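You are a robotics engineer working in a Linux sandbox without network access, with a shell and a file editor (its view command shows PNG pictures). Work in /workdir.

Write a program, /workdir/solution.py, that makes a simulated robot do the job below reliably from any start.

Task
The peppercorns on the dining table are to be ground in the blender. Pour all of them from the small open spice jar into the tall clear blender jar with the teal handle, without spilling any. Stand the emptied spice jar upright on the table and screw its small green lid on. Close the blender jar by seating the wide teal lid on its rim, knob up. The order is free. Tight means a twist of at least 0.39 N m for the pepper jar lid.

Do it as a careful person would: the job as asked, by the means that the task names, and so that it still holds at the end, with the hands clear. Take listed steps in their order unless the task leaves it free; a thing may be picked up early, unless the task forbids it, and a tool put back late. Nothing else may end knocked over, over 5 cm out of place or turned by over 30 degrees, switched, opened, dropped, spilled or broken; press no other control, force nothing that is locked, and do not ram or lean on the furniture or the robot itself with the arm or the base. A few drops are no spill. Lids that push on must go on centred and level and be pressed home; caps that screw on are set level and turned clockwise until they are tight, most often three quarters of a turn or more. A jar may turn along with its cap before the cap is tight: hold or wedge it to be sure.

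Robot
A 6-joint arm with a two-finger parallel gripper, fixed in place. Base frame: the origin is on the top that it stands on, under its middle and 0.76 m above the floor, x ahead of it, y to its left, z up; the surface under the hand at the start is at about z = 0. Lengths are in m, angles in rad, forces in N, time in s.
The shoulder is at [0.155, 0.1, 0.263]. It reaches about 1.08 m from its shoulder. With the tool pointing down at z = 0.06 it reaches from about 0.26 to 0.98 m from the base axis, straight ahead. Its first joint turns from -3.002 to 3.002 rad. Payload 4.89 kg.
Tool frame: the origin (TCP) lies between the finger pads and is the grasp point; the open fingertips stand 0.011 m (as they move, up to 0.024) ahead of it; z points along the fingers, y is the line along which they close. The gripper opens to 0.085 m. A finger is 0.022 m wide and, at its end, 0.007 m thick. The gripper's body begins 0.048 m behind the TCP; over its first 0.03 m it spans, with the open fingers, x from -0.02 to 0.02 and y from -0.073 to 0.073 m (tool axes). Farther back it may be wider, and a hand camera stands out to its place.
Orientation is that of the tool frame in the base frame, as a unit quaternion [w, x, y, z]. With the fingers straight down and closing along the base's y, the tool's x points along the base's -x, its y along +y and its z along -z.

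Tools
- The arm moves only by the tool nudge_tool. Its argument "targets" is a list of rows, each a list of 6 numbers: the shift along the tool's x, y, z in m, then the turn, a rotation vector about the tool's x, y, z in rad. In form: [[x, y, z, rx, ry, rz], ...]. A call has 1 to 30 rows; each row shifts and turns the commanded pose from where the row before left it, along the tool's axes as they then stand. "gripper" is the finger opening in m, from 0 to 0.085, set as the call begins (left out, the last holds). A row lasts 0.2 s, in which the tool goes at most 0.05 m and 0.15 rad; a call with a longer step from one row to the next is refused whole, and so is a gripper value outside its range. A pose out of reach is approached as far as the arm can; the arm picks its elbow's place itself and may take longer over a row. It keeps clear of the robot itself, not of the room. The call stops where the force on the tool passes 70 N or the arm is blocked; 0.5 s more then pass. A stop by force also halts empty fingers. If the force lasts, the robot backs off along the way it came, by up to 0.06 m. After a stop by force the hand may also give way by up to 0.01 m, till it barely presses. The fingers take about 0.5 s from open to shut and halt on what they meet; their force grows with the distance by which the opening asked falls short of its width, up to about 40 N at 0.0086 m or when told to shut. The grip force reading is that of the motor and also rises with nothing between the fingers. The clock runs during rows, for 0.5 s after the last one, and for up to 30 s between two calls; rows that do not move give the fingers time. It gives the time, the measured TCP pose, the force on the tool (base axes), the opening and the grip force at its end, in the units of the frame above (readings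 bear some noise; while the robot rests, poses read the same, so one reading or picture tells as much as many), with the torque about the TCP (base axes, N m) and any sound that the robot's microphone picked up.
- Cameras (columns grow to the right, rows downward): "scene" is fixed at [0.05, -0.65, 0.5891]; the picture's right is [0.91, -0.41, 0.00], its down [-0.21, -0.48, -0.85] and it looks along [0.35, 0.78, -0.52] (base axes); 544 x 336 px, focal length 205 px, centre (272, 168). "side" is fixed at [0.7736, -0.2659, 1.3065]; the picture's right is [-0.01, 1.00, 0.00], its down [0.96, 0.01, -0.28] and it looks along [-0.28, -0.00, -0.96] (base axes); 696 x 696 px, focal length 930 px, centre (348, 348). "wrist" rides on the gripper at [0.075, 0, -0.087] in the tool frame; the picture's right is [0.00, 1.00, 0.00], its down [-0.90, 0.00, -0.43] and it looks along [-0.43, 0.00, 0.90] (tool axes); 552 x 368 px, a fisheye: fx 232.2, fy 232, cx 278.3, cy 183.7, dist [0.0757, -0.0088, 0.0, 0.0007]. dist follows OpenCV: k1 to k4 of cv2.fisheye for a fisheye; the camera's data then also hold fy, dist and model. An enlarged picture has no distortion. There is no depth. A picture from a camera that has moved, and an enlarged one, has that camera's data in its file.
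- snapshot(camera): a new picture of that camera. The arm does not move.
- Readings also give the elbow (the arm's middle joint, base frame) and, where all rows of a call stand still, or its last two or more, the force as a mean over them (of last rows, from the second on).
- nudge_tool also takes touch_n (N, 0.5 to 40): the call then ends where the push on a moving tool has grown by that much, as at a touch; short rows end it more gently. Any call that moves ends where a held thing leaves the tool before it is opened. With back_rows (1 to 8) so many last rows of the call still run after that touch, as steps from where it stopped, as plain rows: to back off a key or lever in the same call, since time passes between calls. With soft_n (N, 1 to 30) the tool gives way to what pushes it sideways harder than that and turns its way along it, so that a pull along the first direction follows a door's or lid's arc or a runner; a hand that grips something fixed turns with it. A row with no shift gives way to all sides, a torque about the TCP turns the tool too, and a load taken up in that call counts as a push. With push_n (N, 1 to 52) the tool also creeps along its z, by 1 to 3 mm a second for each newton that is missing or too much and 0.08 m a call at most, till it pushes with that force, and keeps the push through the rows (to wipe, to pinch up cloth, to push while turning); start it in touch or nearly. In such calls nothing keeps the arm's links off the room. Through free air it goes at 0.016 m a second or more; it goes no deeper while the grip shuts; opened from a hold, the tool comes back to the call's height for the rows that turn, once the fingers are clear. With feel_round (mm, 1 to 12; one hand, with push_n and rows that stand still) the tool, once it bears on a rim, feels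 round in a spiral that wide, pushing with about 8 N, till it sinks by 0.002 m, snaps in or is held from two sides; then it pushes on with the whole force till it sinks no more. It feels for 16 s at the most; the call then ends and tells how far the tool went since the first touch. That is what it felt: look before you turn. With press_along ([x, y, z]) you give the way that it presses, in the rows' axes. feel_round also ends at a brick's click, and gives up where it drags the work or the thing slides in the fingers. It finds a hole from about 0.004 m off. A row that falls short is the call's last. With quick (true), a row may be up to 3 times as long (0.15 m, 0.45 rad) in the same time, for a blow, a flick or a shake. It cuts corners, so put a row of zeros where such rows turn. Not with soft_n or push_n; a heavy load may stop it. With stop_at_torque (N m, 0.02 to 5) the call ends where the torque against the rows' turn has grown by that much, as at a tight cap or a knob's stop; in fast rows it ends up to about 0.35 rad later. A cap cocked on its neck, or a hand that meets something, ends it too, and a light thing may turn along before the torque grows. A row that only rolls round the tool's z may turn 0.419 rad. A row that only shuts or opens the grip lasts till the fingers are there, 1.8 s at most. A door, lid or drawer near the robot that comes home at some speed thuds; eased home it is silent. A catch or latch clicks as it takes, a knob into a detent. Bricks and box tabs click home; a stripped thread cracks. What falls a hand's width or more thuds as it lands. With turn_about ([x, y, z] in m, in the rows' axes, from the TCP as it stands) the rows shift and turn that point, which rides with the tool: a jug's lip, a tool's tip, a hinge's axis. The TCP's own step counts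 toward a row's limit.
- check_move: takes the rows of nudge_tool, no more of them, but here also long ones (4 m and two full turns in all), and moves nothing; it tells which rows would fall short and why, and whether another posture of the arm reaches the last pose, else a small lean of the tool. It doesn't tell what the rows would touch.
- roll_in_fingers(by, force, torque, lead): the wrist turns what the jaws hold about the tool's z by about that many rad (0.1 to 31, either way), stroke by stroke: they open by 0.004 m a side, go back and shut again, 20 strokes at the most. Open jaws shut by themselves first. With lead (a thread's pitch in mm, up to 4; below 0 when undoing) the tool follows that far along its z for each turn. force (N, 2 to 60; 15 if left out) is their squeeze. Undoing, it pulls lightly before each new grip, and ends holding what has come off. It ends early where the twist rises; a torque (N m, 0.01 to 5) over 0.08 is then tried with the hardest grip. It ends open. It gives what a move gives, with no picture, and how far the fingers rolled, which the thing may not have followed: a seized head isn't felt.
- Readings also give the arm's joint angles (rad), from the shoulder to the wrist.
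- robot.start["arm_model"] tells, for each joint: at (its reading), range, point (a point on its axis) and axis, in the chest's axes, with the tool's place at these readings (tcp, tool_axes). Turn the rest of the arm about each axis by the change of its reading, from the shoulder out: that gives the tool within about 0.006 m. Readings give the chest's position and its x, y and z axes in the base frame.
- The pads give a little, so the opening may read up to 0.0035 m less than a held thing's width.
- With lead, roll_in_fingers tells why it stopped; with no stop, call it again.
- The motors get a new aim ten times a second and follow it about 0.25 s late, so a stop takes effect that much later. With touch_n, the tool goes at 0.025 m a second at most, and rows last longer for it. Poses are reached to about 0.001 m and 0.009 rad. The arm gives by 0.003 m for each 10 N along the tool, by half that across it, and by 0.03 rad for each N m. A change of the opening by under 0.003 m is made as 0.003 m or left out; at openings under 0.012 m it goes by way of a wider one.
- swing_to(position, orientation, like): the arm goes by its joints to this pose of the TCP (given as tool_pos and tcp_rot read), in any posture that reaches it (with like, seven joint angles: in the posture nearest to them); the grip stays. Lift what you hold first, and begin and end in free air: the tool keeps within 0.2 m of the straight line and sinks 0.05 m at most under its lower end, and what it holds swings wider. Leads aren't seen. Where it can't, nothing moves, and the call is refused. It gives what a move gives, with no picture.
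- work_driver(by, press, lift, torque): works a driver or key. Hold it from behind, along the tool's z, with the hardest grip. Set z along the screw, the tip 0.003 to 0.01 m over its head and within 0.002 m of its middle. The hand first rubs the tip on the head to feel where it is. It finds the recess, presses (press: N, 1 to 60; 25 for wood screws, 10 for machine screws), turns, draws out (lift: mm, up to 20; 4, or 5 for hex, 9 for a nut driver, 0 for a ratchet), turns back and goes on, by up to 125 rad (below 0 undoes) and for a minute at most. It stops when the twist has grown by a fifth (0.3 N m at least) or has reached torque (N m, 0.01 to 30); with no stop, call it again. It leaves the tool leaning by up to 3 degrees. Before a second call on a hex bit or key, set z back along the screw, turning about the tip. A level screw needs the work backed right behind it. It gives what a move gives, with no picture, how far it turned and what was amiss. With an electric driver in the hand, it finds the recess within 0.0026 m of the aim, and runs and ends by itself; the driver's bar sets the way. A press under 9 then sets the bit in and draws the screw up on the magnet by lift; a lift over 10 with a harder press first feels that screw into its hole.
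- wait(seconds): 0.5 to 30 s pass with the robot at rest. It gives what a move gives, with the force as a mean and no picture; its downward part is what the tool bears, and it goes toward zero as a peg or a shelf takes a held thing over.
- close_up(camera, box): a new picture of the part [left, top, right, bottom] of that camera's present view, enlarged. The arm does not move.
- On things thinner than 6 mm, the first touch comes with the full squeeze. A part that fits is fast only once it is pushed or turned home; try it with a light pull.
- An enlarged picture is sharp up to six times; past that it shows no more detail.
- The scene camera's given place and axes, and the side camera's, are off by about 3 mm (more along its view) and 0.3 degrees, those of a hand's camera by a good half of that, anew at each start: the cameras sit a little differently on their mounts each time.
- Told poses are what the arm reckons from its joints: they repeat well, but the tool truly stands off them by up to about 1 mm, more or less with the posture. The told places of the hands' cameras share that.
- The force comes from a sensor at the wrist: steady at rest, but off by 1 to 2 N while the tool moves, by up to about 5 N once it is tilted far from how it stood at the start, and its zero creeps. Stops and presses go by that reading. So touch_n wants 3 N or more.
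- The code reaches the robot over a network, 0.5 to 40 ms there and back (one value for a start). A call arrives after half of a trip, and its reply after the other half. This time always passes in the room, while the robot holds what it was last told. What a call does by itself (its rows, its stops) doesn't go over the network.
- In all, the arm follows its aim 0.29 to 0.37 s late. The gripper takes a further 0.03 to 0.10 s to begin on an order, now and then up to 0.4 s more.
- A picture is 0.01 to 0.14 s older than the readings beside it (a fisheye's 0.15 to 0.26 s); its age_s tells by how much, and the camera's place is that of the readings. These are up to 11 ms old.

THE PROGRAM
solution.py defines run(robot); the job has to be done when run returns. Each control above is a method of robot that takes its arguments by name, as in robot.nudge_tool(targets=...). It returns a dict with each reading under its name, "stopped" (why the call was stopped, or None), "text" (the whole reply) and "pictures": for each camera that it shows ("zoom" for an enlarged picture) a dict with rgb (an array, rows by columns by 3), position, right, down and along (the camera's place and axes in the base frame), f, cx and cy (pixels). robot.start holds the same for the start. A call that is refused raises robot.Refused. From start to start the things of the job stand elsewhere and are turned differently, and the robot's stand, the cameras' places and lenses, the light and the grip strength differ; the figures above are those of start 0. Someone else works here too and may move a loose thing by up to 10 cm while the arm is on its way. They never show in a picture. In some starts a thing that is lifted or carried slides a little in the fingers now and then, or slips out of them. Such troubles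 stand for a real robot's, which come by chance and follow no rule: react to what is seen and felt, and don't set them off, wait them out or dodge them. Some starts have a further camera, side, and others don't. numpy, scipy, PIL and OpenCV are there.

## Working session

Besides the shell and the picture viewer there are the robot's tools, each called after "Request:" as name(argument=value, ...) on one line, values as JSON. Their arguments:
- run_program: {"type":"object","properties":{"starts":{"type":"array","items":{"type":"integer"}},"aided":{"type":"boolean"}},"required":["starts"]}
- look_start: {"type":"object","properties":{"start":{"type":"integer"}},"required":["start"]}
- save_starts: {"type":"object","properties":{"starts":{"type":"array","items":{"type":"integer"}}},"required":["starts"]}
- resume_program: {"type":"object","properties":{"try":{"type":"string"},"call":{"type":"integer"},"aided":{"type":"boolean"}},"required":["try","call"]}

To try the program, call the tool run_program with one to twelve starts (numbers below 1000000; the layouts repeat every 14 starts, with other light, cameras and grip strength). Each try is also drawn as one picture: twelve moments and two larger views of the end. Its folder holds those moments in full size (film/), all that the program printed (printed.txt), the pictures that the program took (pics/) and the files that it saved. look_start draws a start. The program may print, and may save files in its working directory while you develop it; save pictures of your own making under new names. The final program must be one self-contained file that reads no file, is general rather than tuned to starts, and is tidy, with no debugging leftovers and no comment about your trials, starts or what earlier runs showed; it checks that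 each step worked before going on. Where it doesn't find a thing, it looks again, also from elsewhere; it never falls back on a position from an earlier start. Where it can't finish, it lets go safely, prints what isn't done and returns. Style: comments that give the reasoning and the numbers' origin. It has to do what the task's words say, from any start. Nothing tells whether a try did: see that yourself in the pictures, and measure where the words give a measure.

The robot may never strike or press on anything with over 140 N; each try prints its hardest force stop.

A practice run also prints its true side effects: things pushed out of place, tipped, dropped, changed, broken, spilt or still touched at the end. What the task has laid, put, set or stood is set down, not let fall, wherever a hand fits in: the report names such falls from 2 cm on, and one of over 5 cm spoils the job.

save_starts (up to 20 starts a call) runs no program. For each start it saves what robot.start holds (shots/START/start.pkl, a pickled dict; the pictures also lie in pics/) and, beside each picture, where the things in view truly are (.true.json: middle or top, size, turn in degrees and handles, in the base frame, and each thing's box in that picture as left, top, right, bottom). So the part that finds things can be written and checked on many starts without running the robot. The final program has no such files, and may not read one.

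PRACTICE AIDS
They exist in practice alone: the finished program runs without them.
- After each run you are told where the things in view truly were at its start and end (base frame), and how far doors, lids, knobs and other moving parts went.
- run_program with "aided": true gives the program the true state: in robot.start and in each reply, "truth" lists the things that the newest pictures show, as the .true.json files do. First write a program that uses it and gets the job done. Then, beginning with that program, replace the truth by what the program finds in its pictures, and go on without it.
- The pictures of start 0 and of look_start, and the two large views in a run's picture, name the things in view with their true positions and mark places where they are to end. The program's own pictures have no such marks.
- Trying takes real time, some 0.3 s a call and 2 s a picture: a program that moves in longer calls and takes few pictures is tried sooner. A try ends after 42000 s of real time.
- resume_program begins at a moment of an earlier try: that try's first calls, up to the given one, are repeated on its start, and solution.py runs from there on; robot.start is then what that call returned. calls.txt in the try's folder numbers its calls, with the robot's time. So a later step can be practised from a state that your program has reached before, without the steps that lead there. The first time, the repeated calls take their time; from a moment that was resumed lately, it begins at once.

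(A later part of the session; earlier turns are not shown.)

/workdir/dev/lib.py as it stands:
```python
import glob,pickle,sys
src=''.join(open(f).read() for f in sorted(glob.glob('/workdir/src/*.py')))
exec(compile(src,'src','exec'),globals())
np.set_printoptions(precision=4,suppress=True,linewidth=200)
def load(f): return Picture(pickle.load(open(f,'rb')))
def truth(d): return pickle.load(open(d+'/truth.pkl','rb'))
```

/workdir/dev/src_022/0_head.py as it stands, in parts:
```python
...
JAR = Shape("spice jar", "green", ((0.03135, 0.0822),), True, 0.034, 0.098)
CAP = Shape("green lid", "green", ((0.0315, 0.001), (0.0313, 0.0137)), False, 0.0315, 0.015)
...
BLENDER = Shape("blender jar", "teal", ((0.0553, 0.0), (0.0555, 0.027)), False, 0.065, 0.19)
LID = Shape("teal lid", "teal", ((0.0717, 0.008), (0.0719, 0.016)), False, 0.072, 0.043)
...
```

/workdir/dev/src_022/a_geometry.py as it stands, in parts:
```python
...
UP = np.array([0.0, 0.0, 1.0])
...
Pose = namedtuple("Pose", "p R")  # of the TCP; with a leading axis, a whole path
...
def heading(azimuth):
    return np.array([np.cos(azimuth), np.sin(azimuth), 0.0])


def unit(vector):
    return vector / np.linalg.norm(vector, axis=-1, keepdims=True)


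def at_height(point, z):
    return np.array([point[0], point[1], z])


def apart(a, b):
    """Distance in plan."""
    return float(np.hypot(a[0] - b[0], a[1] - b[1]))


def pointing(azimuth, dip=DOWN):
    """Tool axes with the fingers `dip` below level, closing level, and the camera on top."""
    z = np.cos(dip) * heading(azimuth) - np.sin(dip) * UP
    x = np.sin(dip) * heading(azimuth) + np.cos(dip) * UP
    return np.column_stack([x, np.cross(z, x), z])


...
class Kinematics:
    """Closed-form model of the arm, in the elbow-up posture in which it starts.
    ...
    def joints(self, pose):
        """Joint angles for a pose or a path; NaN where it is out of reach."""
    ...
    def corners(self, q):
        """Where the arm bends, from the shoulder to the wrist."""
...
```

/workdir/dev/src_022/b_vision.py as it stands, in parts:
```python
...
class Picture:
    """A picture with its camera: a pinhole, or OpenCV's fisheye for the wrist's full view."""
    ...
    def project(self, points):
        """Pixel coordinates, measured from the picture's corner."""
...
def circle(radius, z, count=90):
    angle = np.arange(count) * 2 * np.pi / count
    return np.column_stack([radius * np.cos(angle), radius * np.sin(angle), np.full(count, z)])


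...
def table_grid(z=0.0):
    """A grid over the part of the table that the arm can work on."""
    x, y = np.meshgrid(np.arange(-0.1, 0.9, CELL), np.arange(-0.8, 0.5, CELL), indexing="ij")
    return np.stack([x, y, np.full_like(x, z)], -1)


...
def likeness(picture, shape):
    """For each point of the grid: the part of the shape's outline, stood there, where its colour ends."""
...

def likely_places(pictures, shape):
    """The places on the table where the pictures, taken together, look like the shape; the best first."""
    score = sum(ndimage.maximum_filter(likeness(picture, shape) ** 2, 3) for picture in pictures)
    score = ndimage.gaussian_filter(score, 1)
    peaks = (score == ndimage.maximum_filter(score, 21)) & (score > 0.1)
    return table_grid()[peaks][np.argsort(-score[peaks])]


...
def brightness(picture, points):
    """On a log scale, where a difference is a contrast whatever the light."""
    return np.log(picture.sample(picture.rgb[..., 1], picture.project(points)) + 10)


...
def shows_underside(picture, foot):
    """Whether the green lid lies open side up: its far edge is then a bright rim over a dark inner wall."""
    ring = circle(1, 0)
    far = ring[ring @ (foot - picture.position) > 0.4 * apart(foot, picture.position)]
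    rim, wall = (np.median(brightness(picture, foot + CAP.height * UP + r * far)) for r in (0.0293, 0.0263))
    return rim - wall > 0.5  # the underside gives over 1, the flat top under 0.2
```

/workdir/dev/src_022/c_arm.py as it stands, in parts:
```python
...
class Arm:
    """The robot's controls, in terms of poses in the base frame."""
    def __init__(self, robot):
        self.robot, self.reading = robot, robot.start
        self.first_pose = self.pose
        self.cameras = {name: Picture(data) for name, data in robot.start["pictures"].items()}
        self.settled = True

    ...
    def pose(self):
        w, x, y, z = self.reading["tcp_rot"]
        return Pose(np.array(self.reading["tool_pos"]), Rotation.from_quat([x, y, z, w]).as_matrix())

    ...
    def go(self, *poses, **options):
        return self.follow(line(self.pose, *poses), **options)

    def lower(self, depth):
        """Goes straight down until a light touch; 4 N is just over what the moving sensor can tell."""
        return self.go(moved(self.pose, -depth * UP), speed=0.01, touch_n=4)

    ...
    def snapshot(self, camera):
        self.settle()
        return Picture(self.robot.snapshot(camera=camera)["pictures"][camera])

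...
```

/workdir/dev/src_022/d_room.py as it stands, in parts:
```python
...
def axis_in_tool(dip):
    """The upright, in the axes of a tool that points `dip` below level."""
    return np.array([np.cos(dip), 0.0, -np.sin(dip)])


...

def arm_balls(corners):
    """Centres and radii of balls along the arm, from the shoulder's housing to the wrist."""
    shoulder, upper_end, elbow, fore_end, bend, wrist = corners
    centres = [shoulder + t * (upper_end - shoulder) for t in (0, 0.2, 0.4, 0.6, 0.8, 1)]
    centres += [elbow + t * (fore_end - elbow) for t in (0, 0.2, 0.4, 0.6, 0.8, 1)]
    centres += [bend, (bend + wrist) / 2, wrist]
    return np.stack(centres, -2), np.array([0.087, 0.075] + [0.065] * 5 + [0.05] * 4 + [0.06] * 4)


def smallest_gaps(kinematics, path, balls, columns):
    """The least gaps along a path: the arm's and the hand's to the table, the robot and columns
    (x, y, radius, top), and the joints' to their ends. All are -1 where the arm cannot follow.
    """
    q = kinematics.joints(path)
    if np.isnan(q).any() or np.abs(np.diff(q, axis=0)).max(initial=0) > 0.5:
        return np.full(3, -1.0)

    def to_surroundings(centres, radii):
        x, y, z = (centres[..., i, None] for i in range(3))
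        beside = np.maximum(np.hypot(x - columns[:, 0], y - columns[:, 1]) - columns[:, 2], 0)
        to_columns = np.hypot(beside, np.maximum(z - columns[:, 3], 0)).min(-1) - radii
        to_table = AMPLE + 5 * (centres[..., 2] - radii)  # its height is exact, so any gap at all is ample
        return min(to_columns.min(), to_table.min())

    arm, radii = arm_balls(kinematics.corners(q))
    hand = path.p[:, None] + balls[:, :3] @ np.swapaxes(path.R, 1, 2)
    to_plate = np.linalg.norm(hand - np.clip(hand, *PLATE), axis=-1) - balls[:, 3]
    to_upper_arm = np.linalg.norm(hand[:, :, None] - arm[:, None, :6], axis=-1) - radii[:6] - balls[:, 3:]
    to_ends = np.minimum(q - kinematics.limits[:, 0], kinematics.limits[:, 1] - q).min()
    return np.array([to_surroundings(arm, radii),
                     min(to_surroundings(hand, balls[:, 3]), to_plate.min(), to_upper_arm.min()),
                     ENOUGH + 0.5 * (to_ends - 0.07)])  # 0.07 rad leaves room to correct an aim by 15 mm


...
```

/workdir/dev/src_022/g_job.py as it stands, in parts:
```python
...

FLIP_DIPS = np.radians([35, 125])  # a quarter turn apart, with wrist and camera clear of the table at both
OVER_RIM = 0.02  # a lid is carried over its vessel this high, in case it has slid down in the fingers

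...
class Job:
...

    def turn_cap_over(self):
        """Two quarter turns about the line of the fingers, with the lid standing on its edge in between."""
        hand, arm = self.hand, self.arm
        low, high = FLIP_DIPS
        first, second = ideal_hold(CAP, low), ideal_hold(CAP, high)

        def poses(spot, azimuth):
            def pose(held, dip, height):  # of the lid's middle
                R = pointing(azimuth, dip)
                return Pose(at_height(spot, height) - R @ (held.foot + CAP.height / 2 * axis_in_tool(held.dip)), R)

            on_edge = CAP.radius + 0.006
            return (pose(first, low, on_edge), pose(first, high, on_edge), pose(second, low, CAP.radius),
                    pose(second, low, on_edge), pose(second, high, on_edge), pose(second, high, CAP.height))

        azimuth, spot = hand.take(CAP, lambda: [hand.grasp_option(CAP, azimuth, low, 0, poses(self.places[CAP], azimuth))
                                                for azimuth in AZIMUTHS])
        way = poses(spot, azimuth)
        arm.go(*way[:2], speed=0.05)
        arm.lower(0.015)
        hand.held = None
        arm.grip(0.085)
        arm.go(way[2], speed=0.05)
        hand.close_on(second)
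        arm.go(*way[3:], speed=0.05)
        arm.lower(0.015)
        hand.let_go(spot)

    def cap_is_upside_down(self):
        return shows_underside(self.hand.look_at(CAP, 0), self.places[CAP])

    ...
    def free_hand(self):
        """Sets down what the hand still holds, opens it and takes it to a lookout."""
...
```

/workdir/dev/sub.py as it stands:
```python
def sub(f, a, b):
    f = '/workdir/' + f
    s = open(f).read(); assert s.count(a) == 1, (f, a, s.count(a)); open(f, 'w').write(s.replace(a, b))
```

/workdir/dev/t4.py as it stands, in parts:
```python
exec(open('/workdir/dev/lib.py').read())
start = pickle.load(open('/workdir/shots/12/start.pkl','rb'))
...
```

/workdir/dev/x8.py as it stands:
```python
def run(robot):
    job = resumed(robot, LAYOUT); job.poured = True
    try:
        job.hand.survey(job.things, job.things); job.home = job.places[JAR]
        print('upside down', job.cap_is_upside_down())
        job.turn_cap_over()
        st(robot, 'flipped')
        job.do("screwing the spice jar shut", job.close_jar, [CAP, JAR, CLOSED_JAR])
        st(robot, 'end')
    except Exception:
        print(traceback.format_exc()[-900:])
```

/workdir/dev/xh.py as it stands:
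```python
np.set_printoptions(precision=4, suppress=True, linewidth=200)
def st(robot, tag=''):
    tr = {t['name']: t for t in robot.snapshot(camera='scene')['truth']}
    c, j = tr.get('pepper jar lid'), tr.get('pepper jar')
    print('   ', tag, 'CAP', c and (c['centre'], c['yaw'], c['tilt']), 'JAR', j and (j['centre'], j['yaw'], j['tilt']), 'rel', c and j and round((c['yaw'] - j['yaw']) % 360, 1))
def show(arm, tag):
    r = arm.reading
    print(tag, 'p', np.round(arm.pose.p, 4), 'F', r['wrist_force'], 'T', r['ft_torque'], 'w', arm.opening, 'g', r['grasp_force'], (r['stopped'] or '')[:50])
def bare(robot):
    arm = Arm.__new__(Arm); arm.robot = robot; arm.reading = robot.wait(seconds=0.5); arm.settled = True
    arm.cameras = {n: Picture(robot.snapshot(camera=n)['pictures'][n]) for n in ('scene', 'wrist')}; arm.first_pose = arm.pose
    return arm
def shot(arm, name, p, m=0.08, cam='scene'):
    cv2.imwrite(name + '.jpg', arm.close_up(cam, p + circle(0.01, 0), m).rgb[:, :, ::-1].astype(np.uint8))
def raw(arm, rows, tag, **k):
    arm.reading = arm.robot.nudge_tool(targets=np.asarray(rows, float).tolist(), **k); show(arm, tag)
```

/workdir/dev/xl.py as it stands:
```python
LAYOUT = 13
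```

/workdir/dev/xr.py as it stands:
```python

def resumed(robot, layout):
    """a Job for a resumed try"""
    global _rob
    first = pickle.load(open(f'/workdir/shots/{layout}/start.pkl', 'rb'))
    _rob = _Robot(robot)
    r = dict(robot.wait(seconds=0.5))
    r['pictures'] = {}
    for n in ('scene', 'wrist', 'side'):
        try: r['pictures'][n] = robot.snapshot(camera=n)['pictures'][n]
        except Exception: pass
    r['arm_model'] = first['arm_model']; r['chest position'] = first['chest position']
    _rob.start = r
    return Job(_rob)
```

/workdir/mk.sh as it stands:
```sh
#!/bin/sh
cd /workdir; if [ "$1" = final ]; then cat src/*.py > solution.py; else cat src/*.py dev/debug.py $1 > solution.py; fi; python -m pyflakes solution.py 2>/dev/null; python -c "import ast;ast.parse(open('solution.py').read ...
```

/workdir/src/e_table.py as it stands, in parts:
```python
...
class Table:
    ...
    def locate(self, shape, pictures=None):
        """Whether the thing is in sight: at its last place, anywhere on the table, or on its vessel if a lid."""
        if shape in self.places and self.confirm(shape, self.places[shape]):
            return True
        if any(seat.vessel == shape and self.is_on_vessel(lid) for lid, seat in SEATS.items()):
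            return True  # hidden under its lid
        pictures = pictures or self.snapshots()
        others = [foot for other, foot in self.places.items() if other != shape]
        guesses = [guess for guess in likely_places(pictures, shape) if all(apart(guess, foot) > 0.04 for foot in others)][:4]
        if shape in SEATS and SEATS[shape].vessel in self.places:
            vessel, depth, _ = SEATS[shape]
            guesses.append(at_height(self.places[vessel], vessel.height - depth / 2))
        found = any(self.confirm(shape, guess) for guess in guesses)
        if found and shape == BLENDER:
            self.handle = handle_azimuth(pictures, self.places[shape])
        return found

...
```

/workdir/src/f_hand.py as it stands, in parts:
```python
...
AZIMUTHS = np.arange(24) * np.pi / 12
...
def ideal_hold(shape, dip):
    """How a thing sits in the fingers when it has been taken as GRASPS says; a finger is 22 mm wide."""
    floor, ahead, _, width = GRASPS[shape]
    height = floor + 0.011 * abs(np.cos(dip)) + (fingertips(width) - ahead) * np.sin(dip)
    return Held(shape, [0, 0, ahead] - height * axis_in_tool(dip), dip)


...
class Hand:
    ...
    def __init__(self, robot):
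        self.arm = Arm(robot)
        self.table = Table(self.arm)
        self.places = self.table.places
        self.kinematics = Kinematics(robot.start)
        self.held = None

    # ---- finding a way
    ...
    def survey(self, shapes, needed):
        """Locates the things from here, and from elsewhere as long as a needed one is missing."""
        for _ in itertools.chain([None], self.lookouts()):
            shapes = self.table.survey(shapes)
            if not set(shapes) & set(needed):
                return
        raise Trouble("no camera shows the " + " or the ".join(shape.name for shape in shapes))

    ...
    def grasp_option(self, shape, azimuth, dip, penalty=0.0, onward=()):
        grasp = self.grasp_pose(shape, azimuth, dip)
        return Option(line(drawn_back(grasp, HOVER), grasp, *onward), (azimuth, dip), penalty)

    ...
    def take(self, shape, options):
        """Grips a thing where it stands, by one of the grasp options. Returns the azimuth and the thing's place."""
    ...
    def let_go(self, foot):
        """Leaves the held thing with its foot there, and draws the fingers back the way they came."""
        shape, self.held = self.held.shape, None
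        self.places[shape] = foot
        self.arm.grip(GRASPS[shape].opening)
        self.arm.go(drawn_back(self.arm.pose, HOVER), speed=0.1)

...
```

```bash
cd /workdir && cat > /tmp/e.py <<'EOF'
import sys; sys.path.insert(0,'/workdir/dev')
from sub import sub
sub('src/b_vision.py','''def likely_places(pictures, shape):
    """The places on the table where the pictures, taken together, look like the shape; the best first."""
    score = sum(ndimage.maximum_filter(likeness(picture, shape) ** 2, 3) for picture in pictures)
''','''def in_sight(picture, centres, radii):
    """For each point of the grid: whether the camera's line to it misses all of some balls."""
    centres = centres - picture.position
    along = unit(table_grid() - picture.position) @ centres.T
    return np.all((along < 0) | (np.sum(centres ** 2, 1) - along ** 2 > radii ** 2), -1)


def likely_places(pictures, shape, arm):
    """The places on the table where the pictures, taken together, look like the shape; the best first.

    What lies behind the balls that cover the arm is left out: its round, pale blue caps would pass for teal.
    """
    score = sum(ndimage.maximum_filter(likeness(picture, shape) ** 2, 3) * in_sight(picture, *arm) for picture in pictures)
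''')
sub('src/c_arm.py','''        self.first_pose = self.pose
''','''        self.kinematics = Kinematics(robot.start)
        self.first_pose = self.pose
''')
sub('src/e_table.py','''        guesses = [guess for guess in likely_places(pictures, shape) if all(apart(guess, foot) > 0.04 for foot in others)][:4]
''','''        centres, radii = arm_balls(self.arm.kinematics, self.arm.kinematics.joints(self.arm.pose))
        guesses = likely_places(pictures, shape, (centres, radii + 0.02))  # the caps stand out of the balls
        guesses = [guess for guess in guesses if all(apart(guess, foot) > 0.04 for foot in others)][:4]
''')
sub('src/d_room.py','''def arm_balls(corners):
    """Centres and radii of balls along the arm, from the shoulder's housing to the wrist."""
    shoulder, upper_end, elbow, fore_end, bend, wrist = corners
''','''def arm_balls(kinematics, q):
    """Centres and radii of balls along the arm, from the shoulder's housing to the wrist."""
    shoulder, upper_end, elbow, fore_end, bend, wrist = kinematics.corners(q)
''')
sub('src/d_room.py','arm_balls(kinematics.corners(q))','arm_balls(kinematics, q)')
sub('src/f_hand.py','''        self.kinematics = Kinematics(robot.start)
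''','''        self.kinematics = self.arm.kinematics
''')
EOF
python /tmp/e.py; cd dev; cat > t5.py <<'EOF'
from lib import *
import json
names={JAR:'pepper jar',CAP:'pepper jar lid',BLENDER:'blender jar rim',LID:'blender lid'}
for s in range(14):
    st=pickle.load(open(f'/workdir/shots/{s}/start.pkl','rb'))
    tr={}
    for f in glob.glob(f'/workdir/shots/{s}/pics/*.true.json')+glob.glob(f'/workdir/shots/{s}/*.true.json'):
        j=json.load(open(f)); j=j if isinstance(j,list) else j.get('things',j)
        for t in j: tr[t['name']]=t
    class R: start=st
    arm=Arm(R); pics=list(arm.cameras.values())
    c,r=arm_balls(arm.kinematics,arm.kinematics.joints(arm.pose))
    out=[]
    for sh,n in names.items():
        if n not in tr: out.append('-'); continue
        p=tr[n].get('top') or tr[n].get('centre') or tr[n].get('middle')
        res=[]
        for rr in (r*0,r+0.02):
            g=likely_places(pics,sh,(c,rr)); k=[i for i,x in enumerate(g) if apart(x,p)<.015]
            res.append(f'{k[0] if k else None}/{len(g)}')
        out.append(sh.name+' '+'>'.join(res))
    print(s,len(pics),' | '.join(out))
# the failing view
def pic(n):
    j=json.load(open(n+'.json')); j['rgb']=cv2.imread(n+'.png')[:,:,::-1]; return Picture(j)
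d='/workdir/runs/023_start41/pics/'
pics=[pic(d+n) for n in('059_wrist','060_scene','061_side')]
c,r=arm_balls(arm.kinematics,np.array([-1.21,0.32,1.94,2.25,1.57,0.11]))
for e in (-1,0,.02): print(e,likely_places(pics,BLENDER,(c,np.maximum(r+e,0)))[:5,:2].round(2).tolist())
ims=[]
for P in pics[1:]:
    im=P.rgb.astype(np.uint8)[:,:,::-1].copy()
    for cc,rr in zip(c,r+.02):
        u,v=P.project(cc); cv2.circle(im,(int(u),int(v)),int(P.focal[0]*rr/np.linalg.norm(cc-P.position)),(0,0,255),1)
    ims.append(cv2.resize(im,(int(im.shape[1]*600/im.shape[0]),600)))
cv2.imwrite('/workdir/tmp/v.png',np.hstack(ims))
EOF
python t5.py
```

```text
0 3 spice jar 0/1>0/1 | - | blender jar 0/6>0/4 | teal lid 0/6>0/5
1 3 spice jar 0/2>0/2 | - | blender jar 0/10>0/7 | teal lid 0/7>0/5
2 3 spice jar 0/1>0/1 | - | blender jar 0/11>0/8 | teal lid 0/7>0/7
3 3 spice jar 0/2>0/2 | - | blender jar 0/5>0/5 | teal lid 0/9>0/7
4 3 spice jar 0/3>0/3 | - | blender jar 0/8>0/5 | teal lid 0/8>0/7
5 3 spice jar 0/1>0/1 | - | blender jar 0/10>0/8 | teal lid 0/9>0/6
6 3 spice jar 0/2>0/2 | - | blender jar 0/8>0/7 | teal lid 0/9>0/7
7 3 spice jar 0/1>0/1 | - | blender jar 0/9>0/6 | teal lid 0/10>0/7
8 3 spice jar 0/1>0/1 | - | blender jar 0/7>0/7 | teal lid 0/8>0/8
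9 3 spice jar 0/1>0/1 | - | blender jar 0/13>0/7 | teal lid 0/6>0/5
10 3 spice jar 0/1>0/1 | - | blender jar 0/10>0/9 | teal lid 0/9>0/8
11 3 spice jar 0/1>0/1 | - | blender jar 0/9>0/7 | teal lid 0/8>0/6
12 3 spice jar 0/1>0/1 | - | blender jar 0/7>0/4 | teal lid 0/9>0/8
13 3 spice jar 0/1>0/1 | - | blender jar 0/12>0/9 | teal lid 0/9>0/6
-1 [[0.16, -0.26], [0.18, -0.3], [0.37, -0.54], [0.8, -0.51], [0.19, 0.06]]
0 [[0.16, -0.26], [0.18, -0.3], [0.8, -0.51], [0.38, -0.02], [0.25, -0.04]]
0.02 [[0.16, -0.26], [0.18, -0.3], [0.8, -0.51], [0.38, -0.02], [0.25, -0.04]]
```

View /workdir/tmp/v.png

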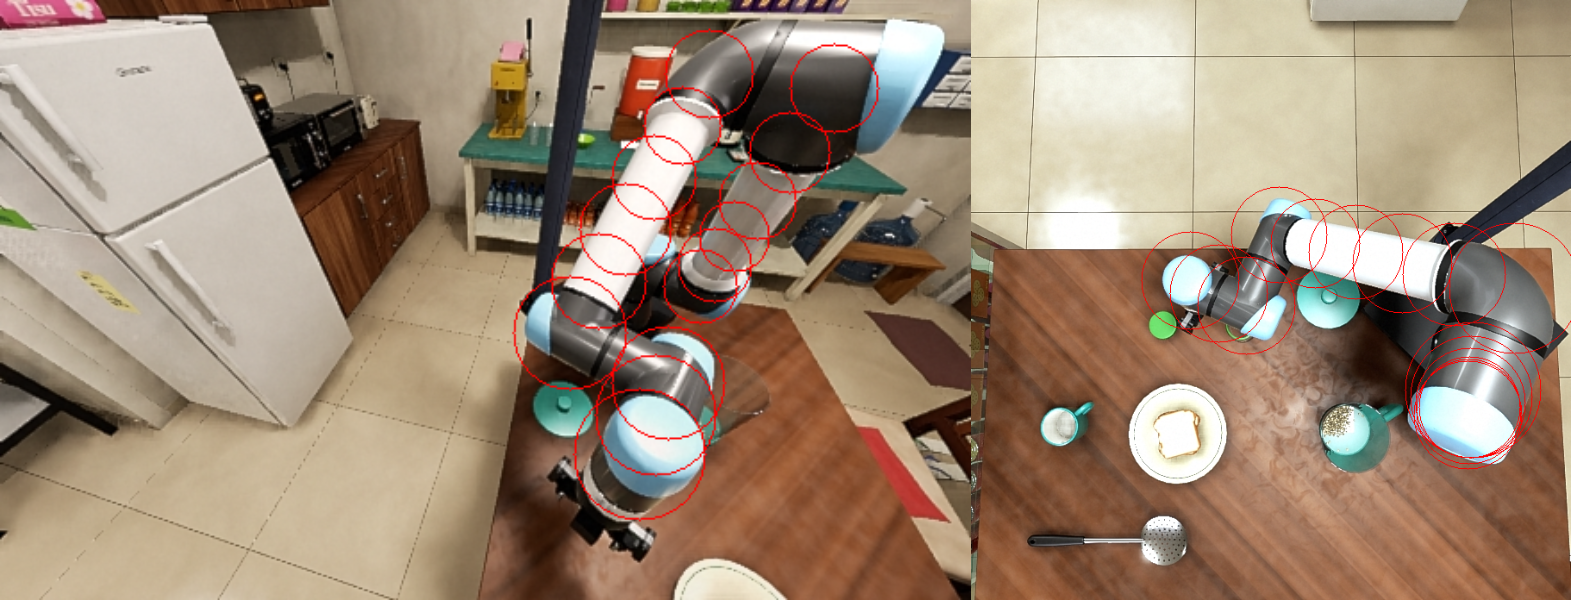

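```bash
cd /workdir && ./mk.sh "dev/xr.py dev/xh.py dev/x8.py dev/xl.py"
```

```text
1358 solution.py
```

Request:
resume_program(try="022_start41", call=44, aided=true)

```text
start 41: the program ran to its end; ended at 95 s after 46 calls; force stops 0; side effects: none; picture: runs/024_start41/film.png
truly, at the start (base frame, m): pepper jar middle [0.356, -0.374, 0.049], turned -57.0 degrees; blender jar middle [0.333, -0.049, 0.095], turned 164.0 degrees; dining table top [0.304, -0.332, 0.0], turned 135.0 degrees; blender lid middle [0.17, -0.288, 0.022], turned 65.0 degrees; blender jar rim top [0.357, -0.056, 0.19], turned 164.0 degrees
truly, at the end (base frame, m): 
upside down False
Traceback (most recent call last):
  File "solution.py", line 1352, in run
    job.turn_cap_over()
    ~~~~~~~~~~~~~~~~~^^
  File "solution.py", line 1095, in turn_cap_over
    hand.close_on(second)
    ~~~~~~~~~~~~~^^^^^^^^
  File "solution.py", line 847, in close_on
    raise Trouble(f"the fingers closed to {self.arm.opening:.3f} m on the {held.shape.name}")
<run_path>.Trouble: the fingers closed to 0.000 m on the green lid
```

```bash
cd /workdir && grep -v TRUTH runs/024_start41/log.txt | cut -c1-200 | tail -32; ls runs/024_start41/film
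```

```text
21 t=68.2 nudge_tool {'n': 12} p [0.4793, -0.5098, 0.0908] F [0.2, -0.4, 0.4] T [0.03, 0.02, 0.0] w 0.0851 q [-1.09  0.65  0.    1.66  2.32  1.57 -0.04]  joints allow a turn about the tool's z of=[2.9
NOTE chose look at the green lid None gap 
22 t=69.2 wait {'seconds': 0.5} p [0.4793, -0.51, 0.0912] F [0.1, -0.5, -0.1] T [0.05, 0.01, -0.01] w 0.0851 q [-1.09  0.65  0.    1.67  2.33  1.57 -0.04] 
23 close_up {'camera': 'wrist', 'box': [214, 108, 342, 236]}
   FIT green lid guess [ 0.4787 -0.5086  0.    ] -> [ 0.479  -0.5096 -0.0004] tilt 0.0 share 1.00
24 close_up {'camera': 'scene', 'box': [318, 258, 352, 293]}
   FIT spice jar guess [ 0.3558 -0.3773  0.    ] -> [ 0.3599 -0.3789 -0.0005] tilt 0.0 share 0.23
25 close_up {'camera': 'side', 'box': [286, 346, 343, 403]}
   FIT spice jar guess [ 0.3558 -0.3773  0.    ] -> [ 0.3608 -0.3768 -0.0004] tilt 0.0 share 1.00
26 close_up {'camera': 'wrist', 'box': [223, 119, 332, 227]}
NOTE underside False
27 t=71.0 nudge_tool {'gripper': 0.079, 'n': 3} p [0.4793, -0.51, 0.0912] F [-0.2, -0.1, 0.1] T [-0.01, -0.04, 0.0] w 0.0792 q [-1.09  0.65  0.    1.67  2.33  1.57 -0.04]  joints allow a turn about th
28 t=73.8 nudge_tool {'n': 10} p [0.5547, -0.5094, 0.0671] F [-1.1, -3.4, -0.1] T [0.13, -0.08, -0.38] w 0.0792 q [-0.79  1.26  0.    0.6   1.08  2.19 -0.52]  joints allow a turn about the tool's z of
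NOTE chose take the green lid (np.float64(3.141592653589793), np.float64(0.6108652381980153)) gap [0.0205 0.0356 0.1529]
29 t=74.8 wait {'seconds': 0.5} p [0.5545, -0.5095, 0.0668] F [-1.3, -3.2, 0.3] T [0.13, -0.15, -0.34] w 0.0792 q [-0.79  1.26  0.    0.6   1.07  2.19 -0.52] 
30 close_up {'camera': 'wrist', 'box': [218, 118, 338, 238]}
   FIT green lid guess [ 0.479  -0.5096  0.    ] -> [ 0.4808 -0.5102 -0.0001] tilt 0.0 share 1.00
31 t=77.0 nudge_tool {'touch_n': 6, 'n': 7} p [0.5279, -0.5099, 0.0468] F [-0.6, -3.5, 0.6] T [0.15, -0.13, -0.36] w 0.0792 q [-0.81  1.21  0.    0.78  1.21  2.21 -0.54]  joints allow a turn about the
32 t=78.0 wait {'seconds': 0.5} p [0.528, -0.5099, 0.0468] F [-0.8, -3.8, 0.5] T [0.17, -0.12, -0.4] w 0.0792 q [-0.81  1.21  0.    0.78  1.21  2.21 -0.54] 
33 close_up {'camera': 'wrist', 'box': [207, 126, 349, 268]}
   FIT green lid guess [ 0.4808 -0.5102  0.    ] -> [ 0.4807 -0.5106 -0.0005] tilt 0.0 share 1.00
34 t=80.7 nudge_tool {'touch_n': 6, 'n': 10} p [0.4908, -0.5119, 0.0205] F [-0.9, -3.3, 0.4] T [0.14, -0.11, -0.37] w 0.0792 q [-0.85  1.17  0.    0.95  1.36  2.23 -0.58]  joints allow a turn about th
35 t=81.8 wait {'seconds': 0.5} p [0.4909, -0.5118, 0.0205] F [-1.1, -3.3, 0.3] T [0.13, -0.11, -0.37] w 0.0792 q [-0.85  1.17  0.    0.95  1.36  2.23 -0.58] 
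36 close_up {'camera': 'wrist', 'box': [189, 143, 373, 327]}
   FIT green lid guess [ 0.4807 -0.5106  0.    ] -> [ 0.4805 -0.5105 -0.0009] tilt 0.0 share 1.00
37 t=83.7 nudge_tool {'gripper': 0.0, 'n': 3} p [0.4908, -0.5117, 0.0206] F [-2.0, -2.5, 4.2] T [0.07, -0.16, -0.38] w 0.0624 q [-0.85  1.17  0.    0.95  1.36  2.23 -0.57]  joints allow a turn about t
38 t=87.4 nudge_tool {'n': 15} p [0.4662, -0.5105, 0.0474] F [-0.2, 1.6, 0.0] T [-0.16, -0.04, -0.13] w 0.0624 q [-1.32  0.74  0.    1.94  2.84  0.98 -1.27]  joints allow a turn about the tool's z of=
39 t=89.0 nudge_tool {'touch_n': 4, 'n': 8} p [0.4661, -0.5102, 0.0415] F [-0.2, 1.6, 1.2] T [-0.19, 0.01, -0.15] w 0.0624 q [-1.32  0.75  0.    1.94  2.85  0.98 -1.27] stopped in row 5: the force on 
40 t=90.4 nudge_tool {'gripper': 0.085, 'n': 3} p [0.4661, -0.5102, 0.0415] F [-0.6, 1.4, 0.4] T [-0.13, -0.04, -0.13] w 0.0851 q [-1.32  0.75  0.    1.94  2.85  0.98 -1.27]  joints allow a turn about
41 t=93.5 nudge_tool {'n': 12} p [0.496, -0.51, 0.0392] F [-0.9, -3.5, 0.3] T [0.14, -0.12, -0.39] w 0.0851 q [-0.84  1.14  0.    0.94  1.33  2.23 -0.58]  joints allow a turn about the tool's z of=[3.
42 t=95.4 nudge_tool {'gripper': 0.0, 'n': 3} p [0.4959, -0.51, 0.039] F [-1.5, -3.3, 0.7] T [0.12, -0.19, -0.35] w 0.0 q [-0.84  1.15  0.    0.94  1.32  2.23 -0.58]  joints allow a turn about the too
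NOTE TROUBLE the fingers closed to 0.000 m on the green lid
00_57s.png
01_59s.png
02_59s.png
03_65s.png
04_65s.png
05_71s.png
06_71s.png
07_77s.png
08_84s.png
09_89s.png
10_95s.png
11_95s.png
```

View /workdir/runs/024_start41/film.png

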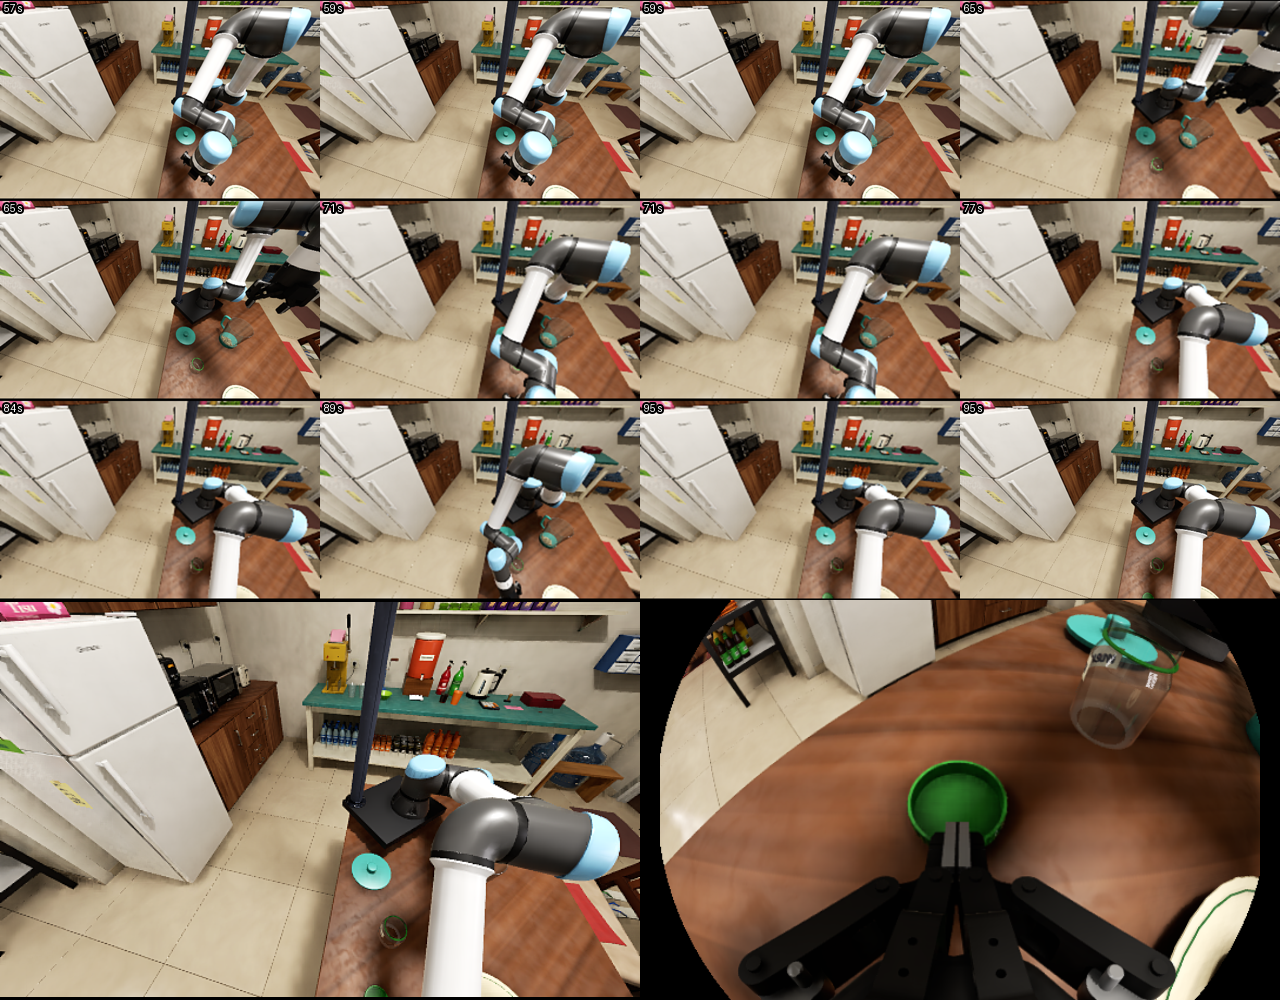

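```bash
cd /workdir && tail -5 runs/024_start41/calls.txt; cat > dev/x8.py <<'EOF'
def cs(robot, tag):
    for cam in ('wrist',):
        r = robot.snapshot(camera=cam); c = [t for t in r['truth'] if t['name'] == 'pepper jar lid']
        cv2.imwrite('s_%s.jpg' % tag, r['pictures'][cam]['rgb'][:, :, ::-1])
        print(tag, c and (c[0]['centre'], c[0]['tilt']))
def run(robot):
    job = resumed(robot, LAYOUT); job.poured = True; arm = job.arm
    try:
        job.free_hand()
        job.hand.survey(job.things, job.things); job.home = job.places[JAR]
        nudge = arm.nudge; k = [0]
        flip = job.turn_cap_over
        def traced(rows, **o):
            r = nudge(rows, **o); k[0] += 1
            if arm.pose.p[2] < 0.06: cs(robot, '%02d' % k[0]); show(arm, '    ')
            return r
        def flipping():
            arm.nudge = traced
            try: flip()
            finally: arm.nudge = nudge
        job.turn_cap_over = flipping
        print('upside down', job.cap_is_upside_down())
        job.turn_cap_over()
        print('upside down', job.cap_is_upside_down())
    except Exception:
        print(traceback.format_exc()[-500:])
EOF
./mk.sh "dev/xr.py dev/xh.py dev/x8.py dev/xl.py"
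```

```text
86 87.4 s nudge_tool
87 89.0 s nudge_tool
88 90.4 s nudge_tool
89 93.5 s nudge_tool
90 95.4 s nudge_tool
1373 solution.py
```

Request:
resume_program(try="024_start41", call=90, aided=true)

```text
start 41: the program ran to its end; ended at 135 s after 46 calls; force stops 0; side effects: none; picture: runs/025_start41/film.png
truly, at the start (base frame, m): pepper jar middle [0.356, -0.374, 0.049], turned -57.0 degrees; blender jar middle [0.333, -0.049, 0.095], turned 164.0 degrees; dining table top [0.304, -0.332, 0.0], turned 135.0 degrees; blender lid middle [0.17, -0.288, 0.022], turned 65.0 degrees; blender jar rim top [0.357, -0.056, 0.19], turned 164.0 degrees
truly, at the end (base frame, m): 
upside down False
03 []
     p [ 0.4349 -0.5536  0.0469] F [-0.8, -1.3, 0.3] T [0.03, -0.06, 0.01] w 0.0792 g 0.0 
04 []
     p [ 0.4457 -0.5187  0.0211] F [-0.2, -1.5, 0.2] T [0.03, -0.03, 0.07] w 0.0792 g 0.0 
05 ([0.447, -0.511, 0.008], 180)
     p [ 0.4456 -0.519   0.0213] F [-0.3, -0.8, 3.2] T [0.16, -0.08, 0.03] w 0.0624 g 29.0 
06 ([0.446, -0.511, 0.04], 89)
     p [ 0.4502 -0.4962  0.0473] F [-1.5, -0.7, -0.3] T [0.02, -0.18, 0.09] w 0.0624 g 29.7 
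07 ([0.446, -0.511, 0.031], 90)
     p [ 0.4503 -0.4962  0.0388] F [-0.8, 0.0, 0.9] T [0.01, -0.15, 0.08] w 0.0624 g 29.6 stopped in row 7: the force on the tool changed by
08 []
     p [ 0.4503 -0.4962  0.0388] F [-0.7, 0.2, 0.8] T [0.03, -0.12, 0.06] w 0.0851 g 0.1 
09 []
     p [ 0.444  -0.5248  0.0388] F [-0.7, -0.8, 0.1] T [0.01, -0.04, -0.02] w 0.0851 g 0.1 
10 []
     p [ 0.4442 -0.5248  0.0387] F [-0.5, -1.3, -0.1] T [0.08, -0.04, 0.03] w 0.0 g 21.6 
ck (most recent call last):
  File "solution.py", line 1369, in run
    job.turn_cap_over()
    ~~~~~~~~~~~~~~~~~^^
  File "solution.py", line 1365, in flipping
    try: flip()
         ~~~~^^
  File "solution.py", line 1095, in turn_cap_over
    hand.close_on(second)
    ~~~~~~~~~~~~~^^^^^^^^
  File "solution.py", line 847, in close_on
    raise Trouble(f"the fingers closed to {self.arm.opening:.3f} m on the {held.shape.name}")
<run_path>.Trouble: the fingers closed to 0.000 m on the green lid
```

```bash
cd /workdir && ls runs/025_start41/*.pkl | grep und; cat dev/mont.py; cd dev; python - <<'EOF'
from lib import *
d='/workdir/runs/025_start41/'
f=glob.glob(d+'und*.pkl')[0]
pic,foot=pickle.load(open(f,'rb'));P=Picture(pic)
im=P.rgb.astype(np.uint8)[:,:,::-1].copy()
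ring=circle(1,0); far=ring[ring@(foot-P.position)>0.4*apart(foot,P.position)]
for r,c in((.0293,(0,0,255)),(.0263,(255,0,0))):
    for u,v in P.project(foot+CAP.height*UP+r*far): cv2.circle(im,(int(u),int(v)),1,c,-1)
print(foot,[round(float(np.median(brightness(P,foot+CAP.height*UP+r*far))),2) for r in np.arange(.02,.033,.001)])
ims=[im]+[cv2.imread(d+f's_{k}.jpg') for k in('06','07','08','09','10')]
ims=[cv2.resize(i,(552,368)) if k else cv2.copyMakeBorder(cv2.resize(i,(368,368)),0,0,0,184,0) for k,i in enumerate(ims)]
cv2.imwrite('/workdir/tmp/v.png',np.vstack([np.hstack(ims[:3]),np.hstack(ims[3:])]))
EOF
```

```text
runs/025_start41/und017.pkl
import sys,cv2,numpy as np
# mont.py out cols height files...
out=sys.argv[1]; cols=int(sys.argv[2]); H=int(sys.argv[3]); ims=[]
for f in sys.argv[4:]:
    im=cv2.imread(f)
    if im is None: print('missing',f); continue
    im=cv2.resize(im,(int(im.shape[1]*H/im.shape[0]),H),interpolation=cv2.INTER_AREA if H<im.shape[0] else cv2.INTER_CUBIC)
    lab='/'.join(f.split('/')[-2:])[-34:]
    cv2.putText(im,lab,(3,14),0,0.45,(0,0,0),3); cv2.putText(im,lab,(3,14),0,0.45,(0,255,255),1)
    ims.append(im)
rows=[np.hstack(ims[i:i+cols]) for i in range(0,len(ims),cols)]
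W=max(r.shape[1] for r in rows)
cv2.imwrite(out,np.vstack([np.pad(r,((0,0),(0,W-r.shape[1]),(0,0))) for r in rows]),[1,88])
[ 0.4482 -0.5136  0.    ] [3.03, 3.11, 3.24, 3.36, 3.43, 3.57, 3.89, 4.92, 4.75, 4.0, 3.98, 3.96, 3.97]
```

View /workdir/tmp/v.png

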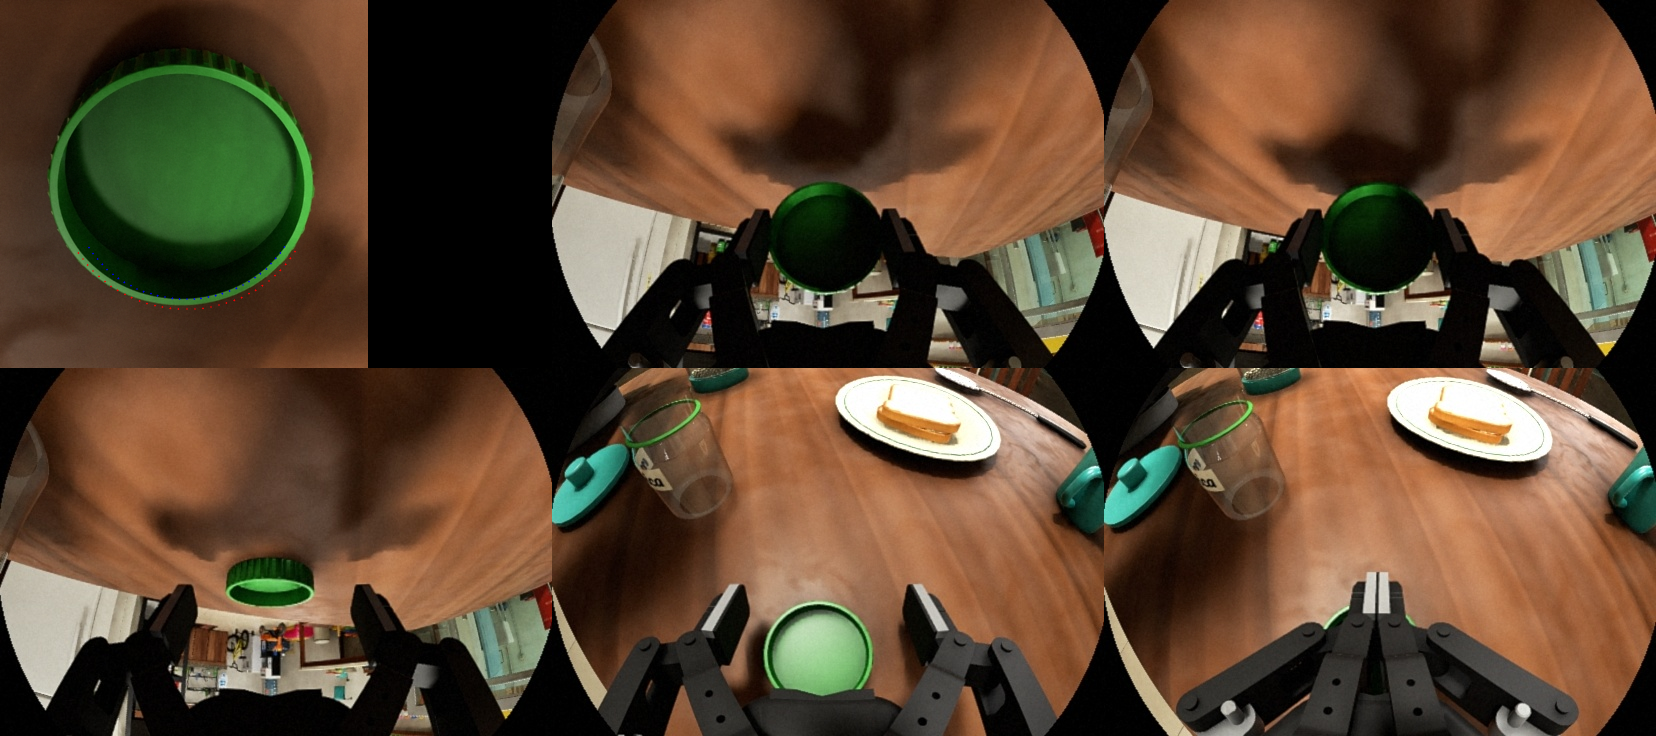

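```bash
cd /workdir && cat > /tmp/e.py <<'EOF'
import sys; sys.path.insert(0,'/workdir/dev')
from sub import sub
sub('src/b_vision.py','''    rim, wall = (np.median(brightness(picture, foot + CAP.height * UP + r * far)) for r in (0.0293, 0.0263))
    return rim - wall > 0.5  # the underside gives over 1, the flat top under 0.2
''','''    outward = np.array([np.median(brightness(picture, foot + CAP.height * UP + mm * 0.001 * far)) for mm in range(22, 32)])
    return max(outward[3:] - outward[:-3]) > 0.6  # the underside gives over 1, the flat top under 0.3
''')
s=open('/workdir/src/g_job.py').read()
a=s.index('    def turn_cap_over(self):'); b=s.index('    def cap_is_upside_down')
s=s[:a]+'''    def turn_cap_over(self):
        """Swings the lid about the line of the fingers till it leans on its open rim, and lets it tip flat."""
        hand, arm = self.hand, self.arm
        middle = ideal_hold(CAP, FLIP_DIPS[0]).foot + CAP.height / 2 * axis_in_tool(FLIP_DIPS[0])

        def swing(spot, azimuth):
            axes = [pointing(azimuth, dip) for dip in FLIP_DIPS]
            return [Pose(at_height(spot, CAP.radius + 0.005) - R @ middle, R) for R in axes]

        azimuth, spot = hand.take(CAP, lambda: [hand.grasp_option(CAP, azimuth, FLIP_DIPS[0], 0, swing(self.places[CAP], azimuth))
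                                                for azimuth in AZIMUTHS])
        arm.go(*swing(spot, azimuth), speed=0.05)
        arm.lower(0.008)
        hand.let_go(at_height(spot + 0.8 * CAP.radius * heading(azimuth), 0))

'''+s[b:]
open('/workdir/src/g_job.py','w').write(s)
sub('src/g_job.py','''FLIP_DIPS = np.radians([35, 125])  # a quarter turn apart, with wrist and camera clear of the table at both
''','''# As far apart as the hand and its camera clear the table: the lid then leans 23 degrees past
# upright, and its weight, which lies near its closed face, goes over at about 19.
FLIP_DIPS = np.radians([27, 140])
''')
EOF
python /tmp/e.py; cd dev; python - <<'EOF'
from lib import *
v=[]
for f in sorted(glob.glob('/workdir/runs/*/und*.pkl')):
    try:
        pic,foot=pickle.load(open(f,'rb'));P=Picture(pic)
    except Exception as e: print(f,e); continue
    ring=circle(1,0); far=ring[ring@(foot-P.position)>0.4*apart(foot,P.position)]
    o=np.array([np.median(brightness(P,foot+CAP.height*UP+mm*.001*far)) for mm in range(22,32)])
    v.append((round(float(max(o[3:]-o[:-3])),2),f[14:]))
print(len(v),sorted(v)[-8:])
EOF
cd ..; ./mk.sh "dev/xr.py dev/xh.py dev/x8.py dev/xl.py"
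```

```text
37 [(0.08, '014_start24/und050.pkl'), (0.08, '018_start37/und050.pkl'), (0.08, '022_start28/und050.pkl'), (0.08, '022_start40/und049.pkl'), (0.08, '022_start41/und050.pkl'), (0.08, '022_start46/und050.pkl'), (0.08, '022_start49/und050.pkl'), (1.49, '025_start41/und017.pkl')]
1362 solution.py
```

Request:
resume_program(try="024_start41", call=90, aided=true)

```text
start 41: the program ran to its end; ended at 136 s after 49 calls; force stops 0; side effects: none; picture: runs/026_start41/film.png
truly, at the start (base frame, m): pepper jar middle [0.356, -0.374, 0.049], turned -57.0 degrees; blender jar middle [0.333, -0.049, 0.095], turned 164.0 degrees; dining table top [0.304, -0.332, 0.0], turned 135.0 degrees; blender lid middle [0.17, -0.288, 0.022], turned 65.0 degrees; blender jar rim top [0.357, -0.056, 0.19], turned 164.0 degrees
truly, at the end (base frame, m): pepper jar middle [0.358, -0.378, 0.049], turned -57.0 degrees; blender jar middle [0.333, -0.049, 0.095], turned 164.0 degrees; dining table top [0.304, -0.332, 0.0], turned 135.0 degrees; blender lid middle [0.17, -0.288, 0.022], turned 65.0 degrees; blender jar rim top [0.357, -0.056, 0.19], turned 164.0 degrees; pepper jar lid middle [0.414, -0.528, 0.008], turned 137.0 degrees; slice of bread middle [0.623, -0.311, 0.022]; melamine plate middle [0.623, -0.312, 0.012], turned 135.0 degrees; slice of bread middle [0.624, -0.311, 0.01]; mug middle [0.76, -0.494, 0.043], turned 175.0 degrees
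upside down True
02 []
     p [ 0.5249 -0.4906  0.0556] F [-1.7, -3.4, 0.3] T [0.07, -0.16, -0.34] w 0.0792 g 0.1 
03 []
     p [ 0.4977 -0.5006  0.0399] F [-1.3, -3.2, 0.8] T [0.09, -0.19, -0.34] w 0.0792 g 0.0 
04 []
     p [ 0.4575 -0.5101  0.0195] F [-1.1, -3.1, 0.1] T [0.08, -0.08, -0.33] w 0.0792 g 0.0 
05 ([0.447, -0.514, 0.008], 180)
     p [ 0.4576 -0.5099  0.0195] F [-1.1, -2.7, 0.4] T [0.02, -0.06, -0.27] w 0.062 g 29.6 
06 ([0.448, -0.515, 0.037], 68)
     p [ 0.4333 -0.5182  0.0414] F [-0.4, 0.8, 0.2] T [-0.05, -0.02, -0.08] w 0.062 g 29.7 
07 ([0.448, -0.514, 0.032], 68)
     p [ 0.4333 -0.518   0.0363] F [-1.1, 1.2, 1.0] T [-0.11, -0.06, -0.17] w 0.062 g 29.3 stopped in row 5: the force on the tool changed by
08 ([0.414, -0.528, 0.008], 0)
     p [ 0.4333 -0.518   0.0363] F [-0.9, 1.1, 0.0] T [-0.07, -0.09, -0.14] w 0.0792 g 0.1 
upside down False
```

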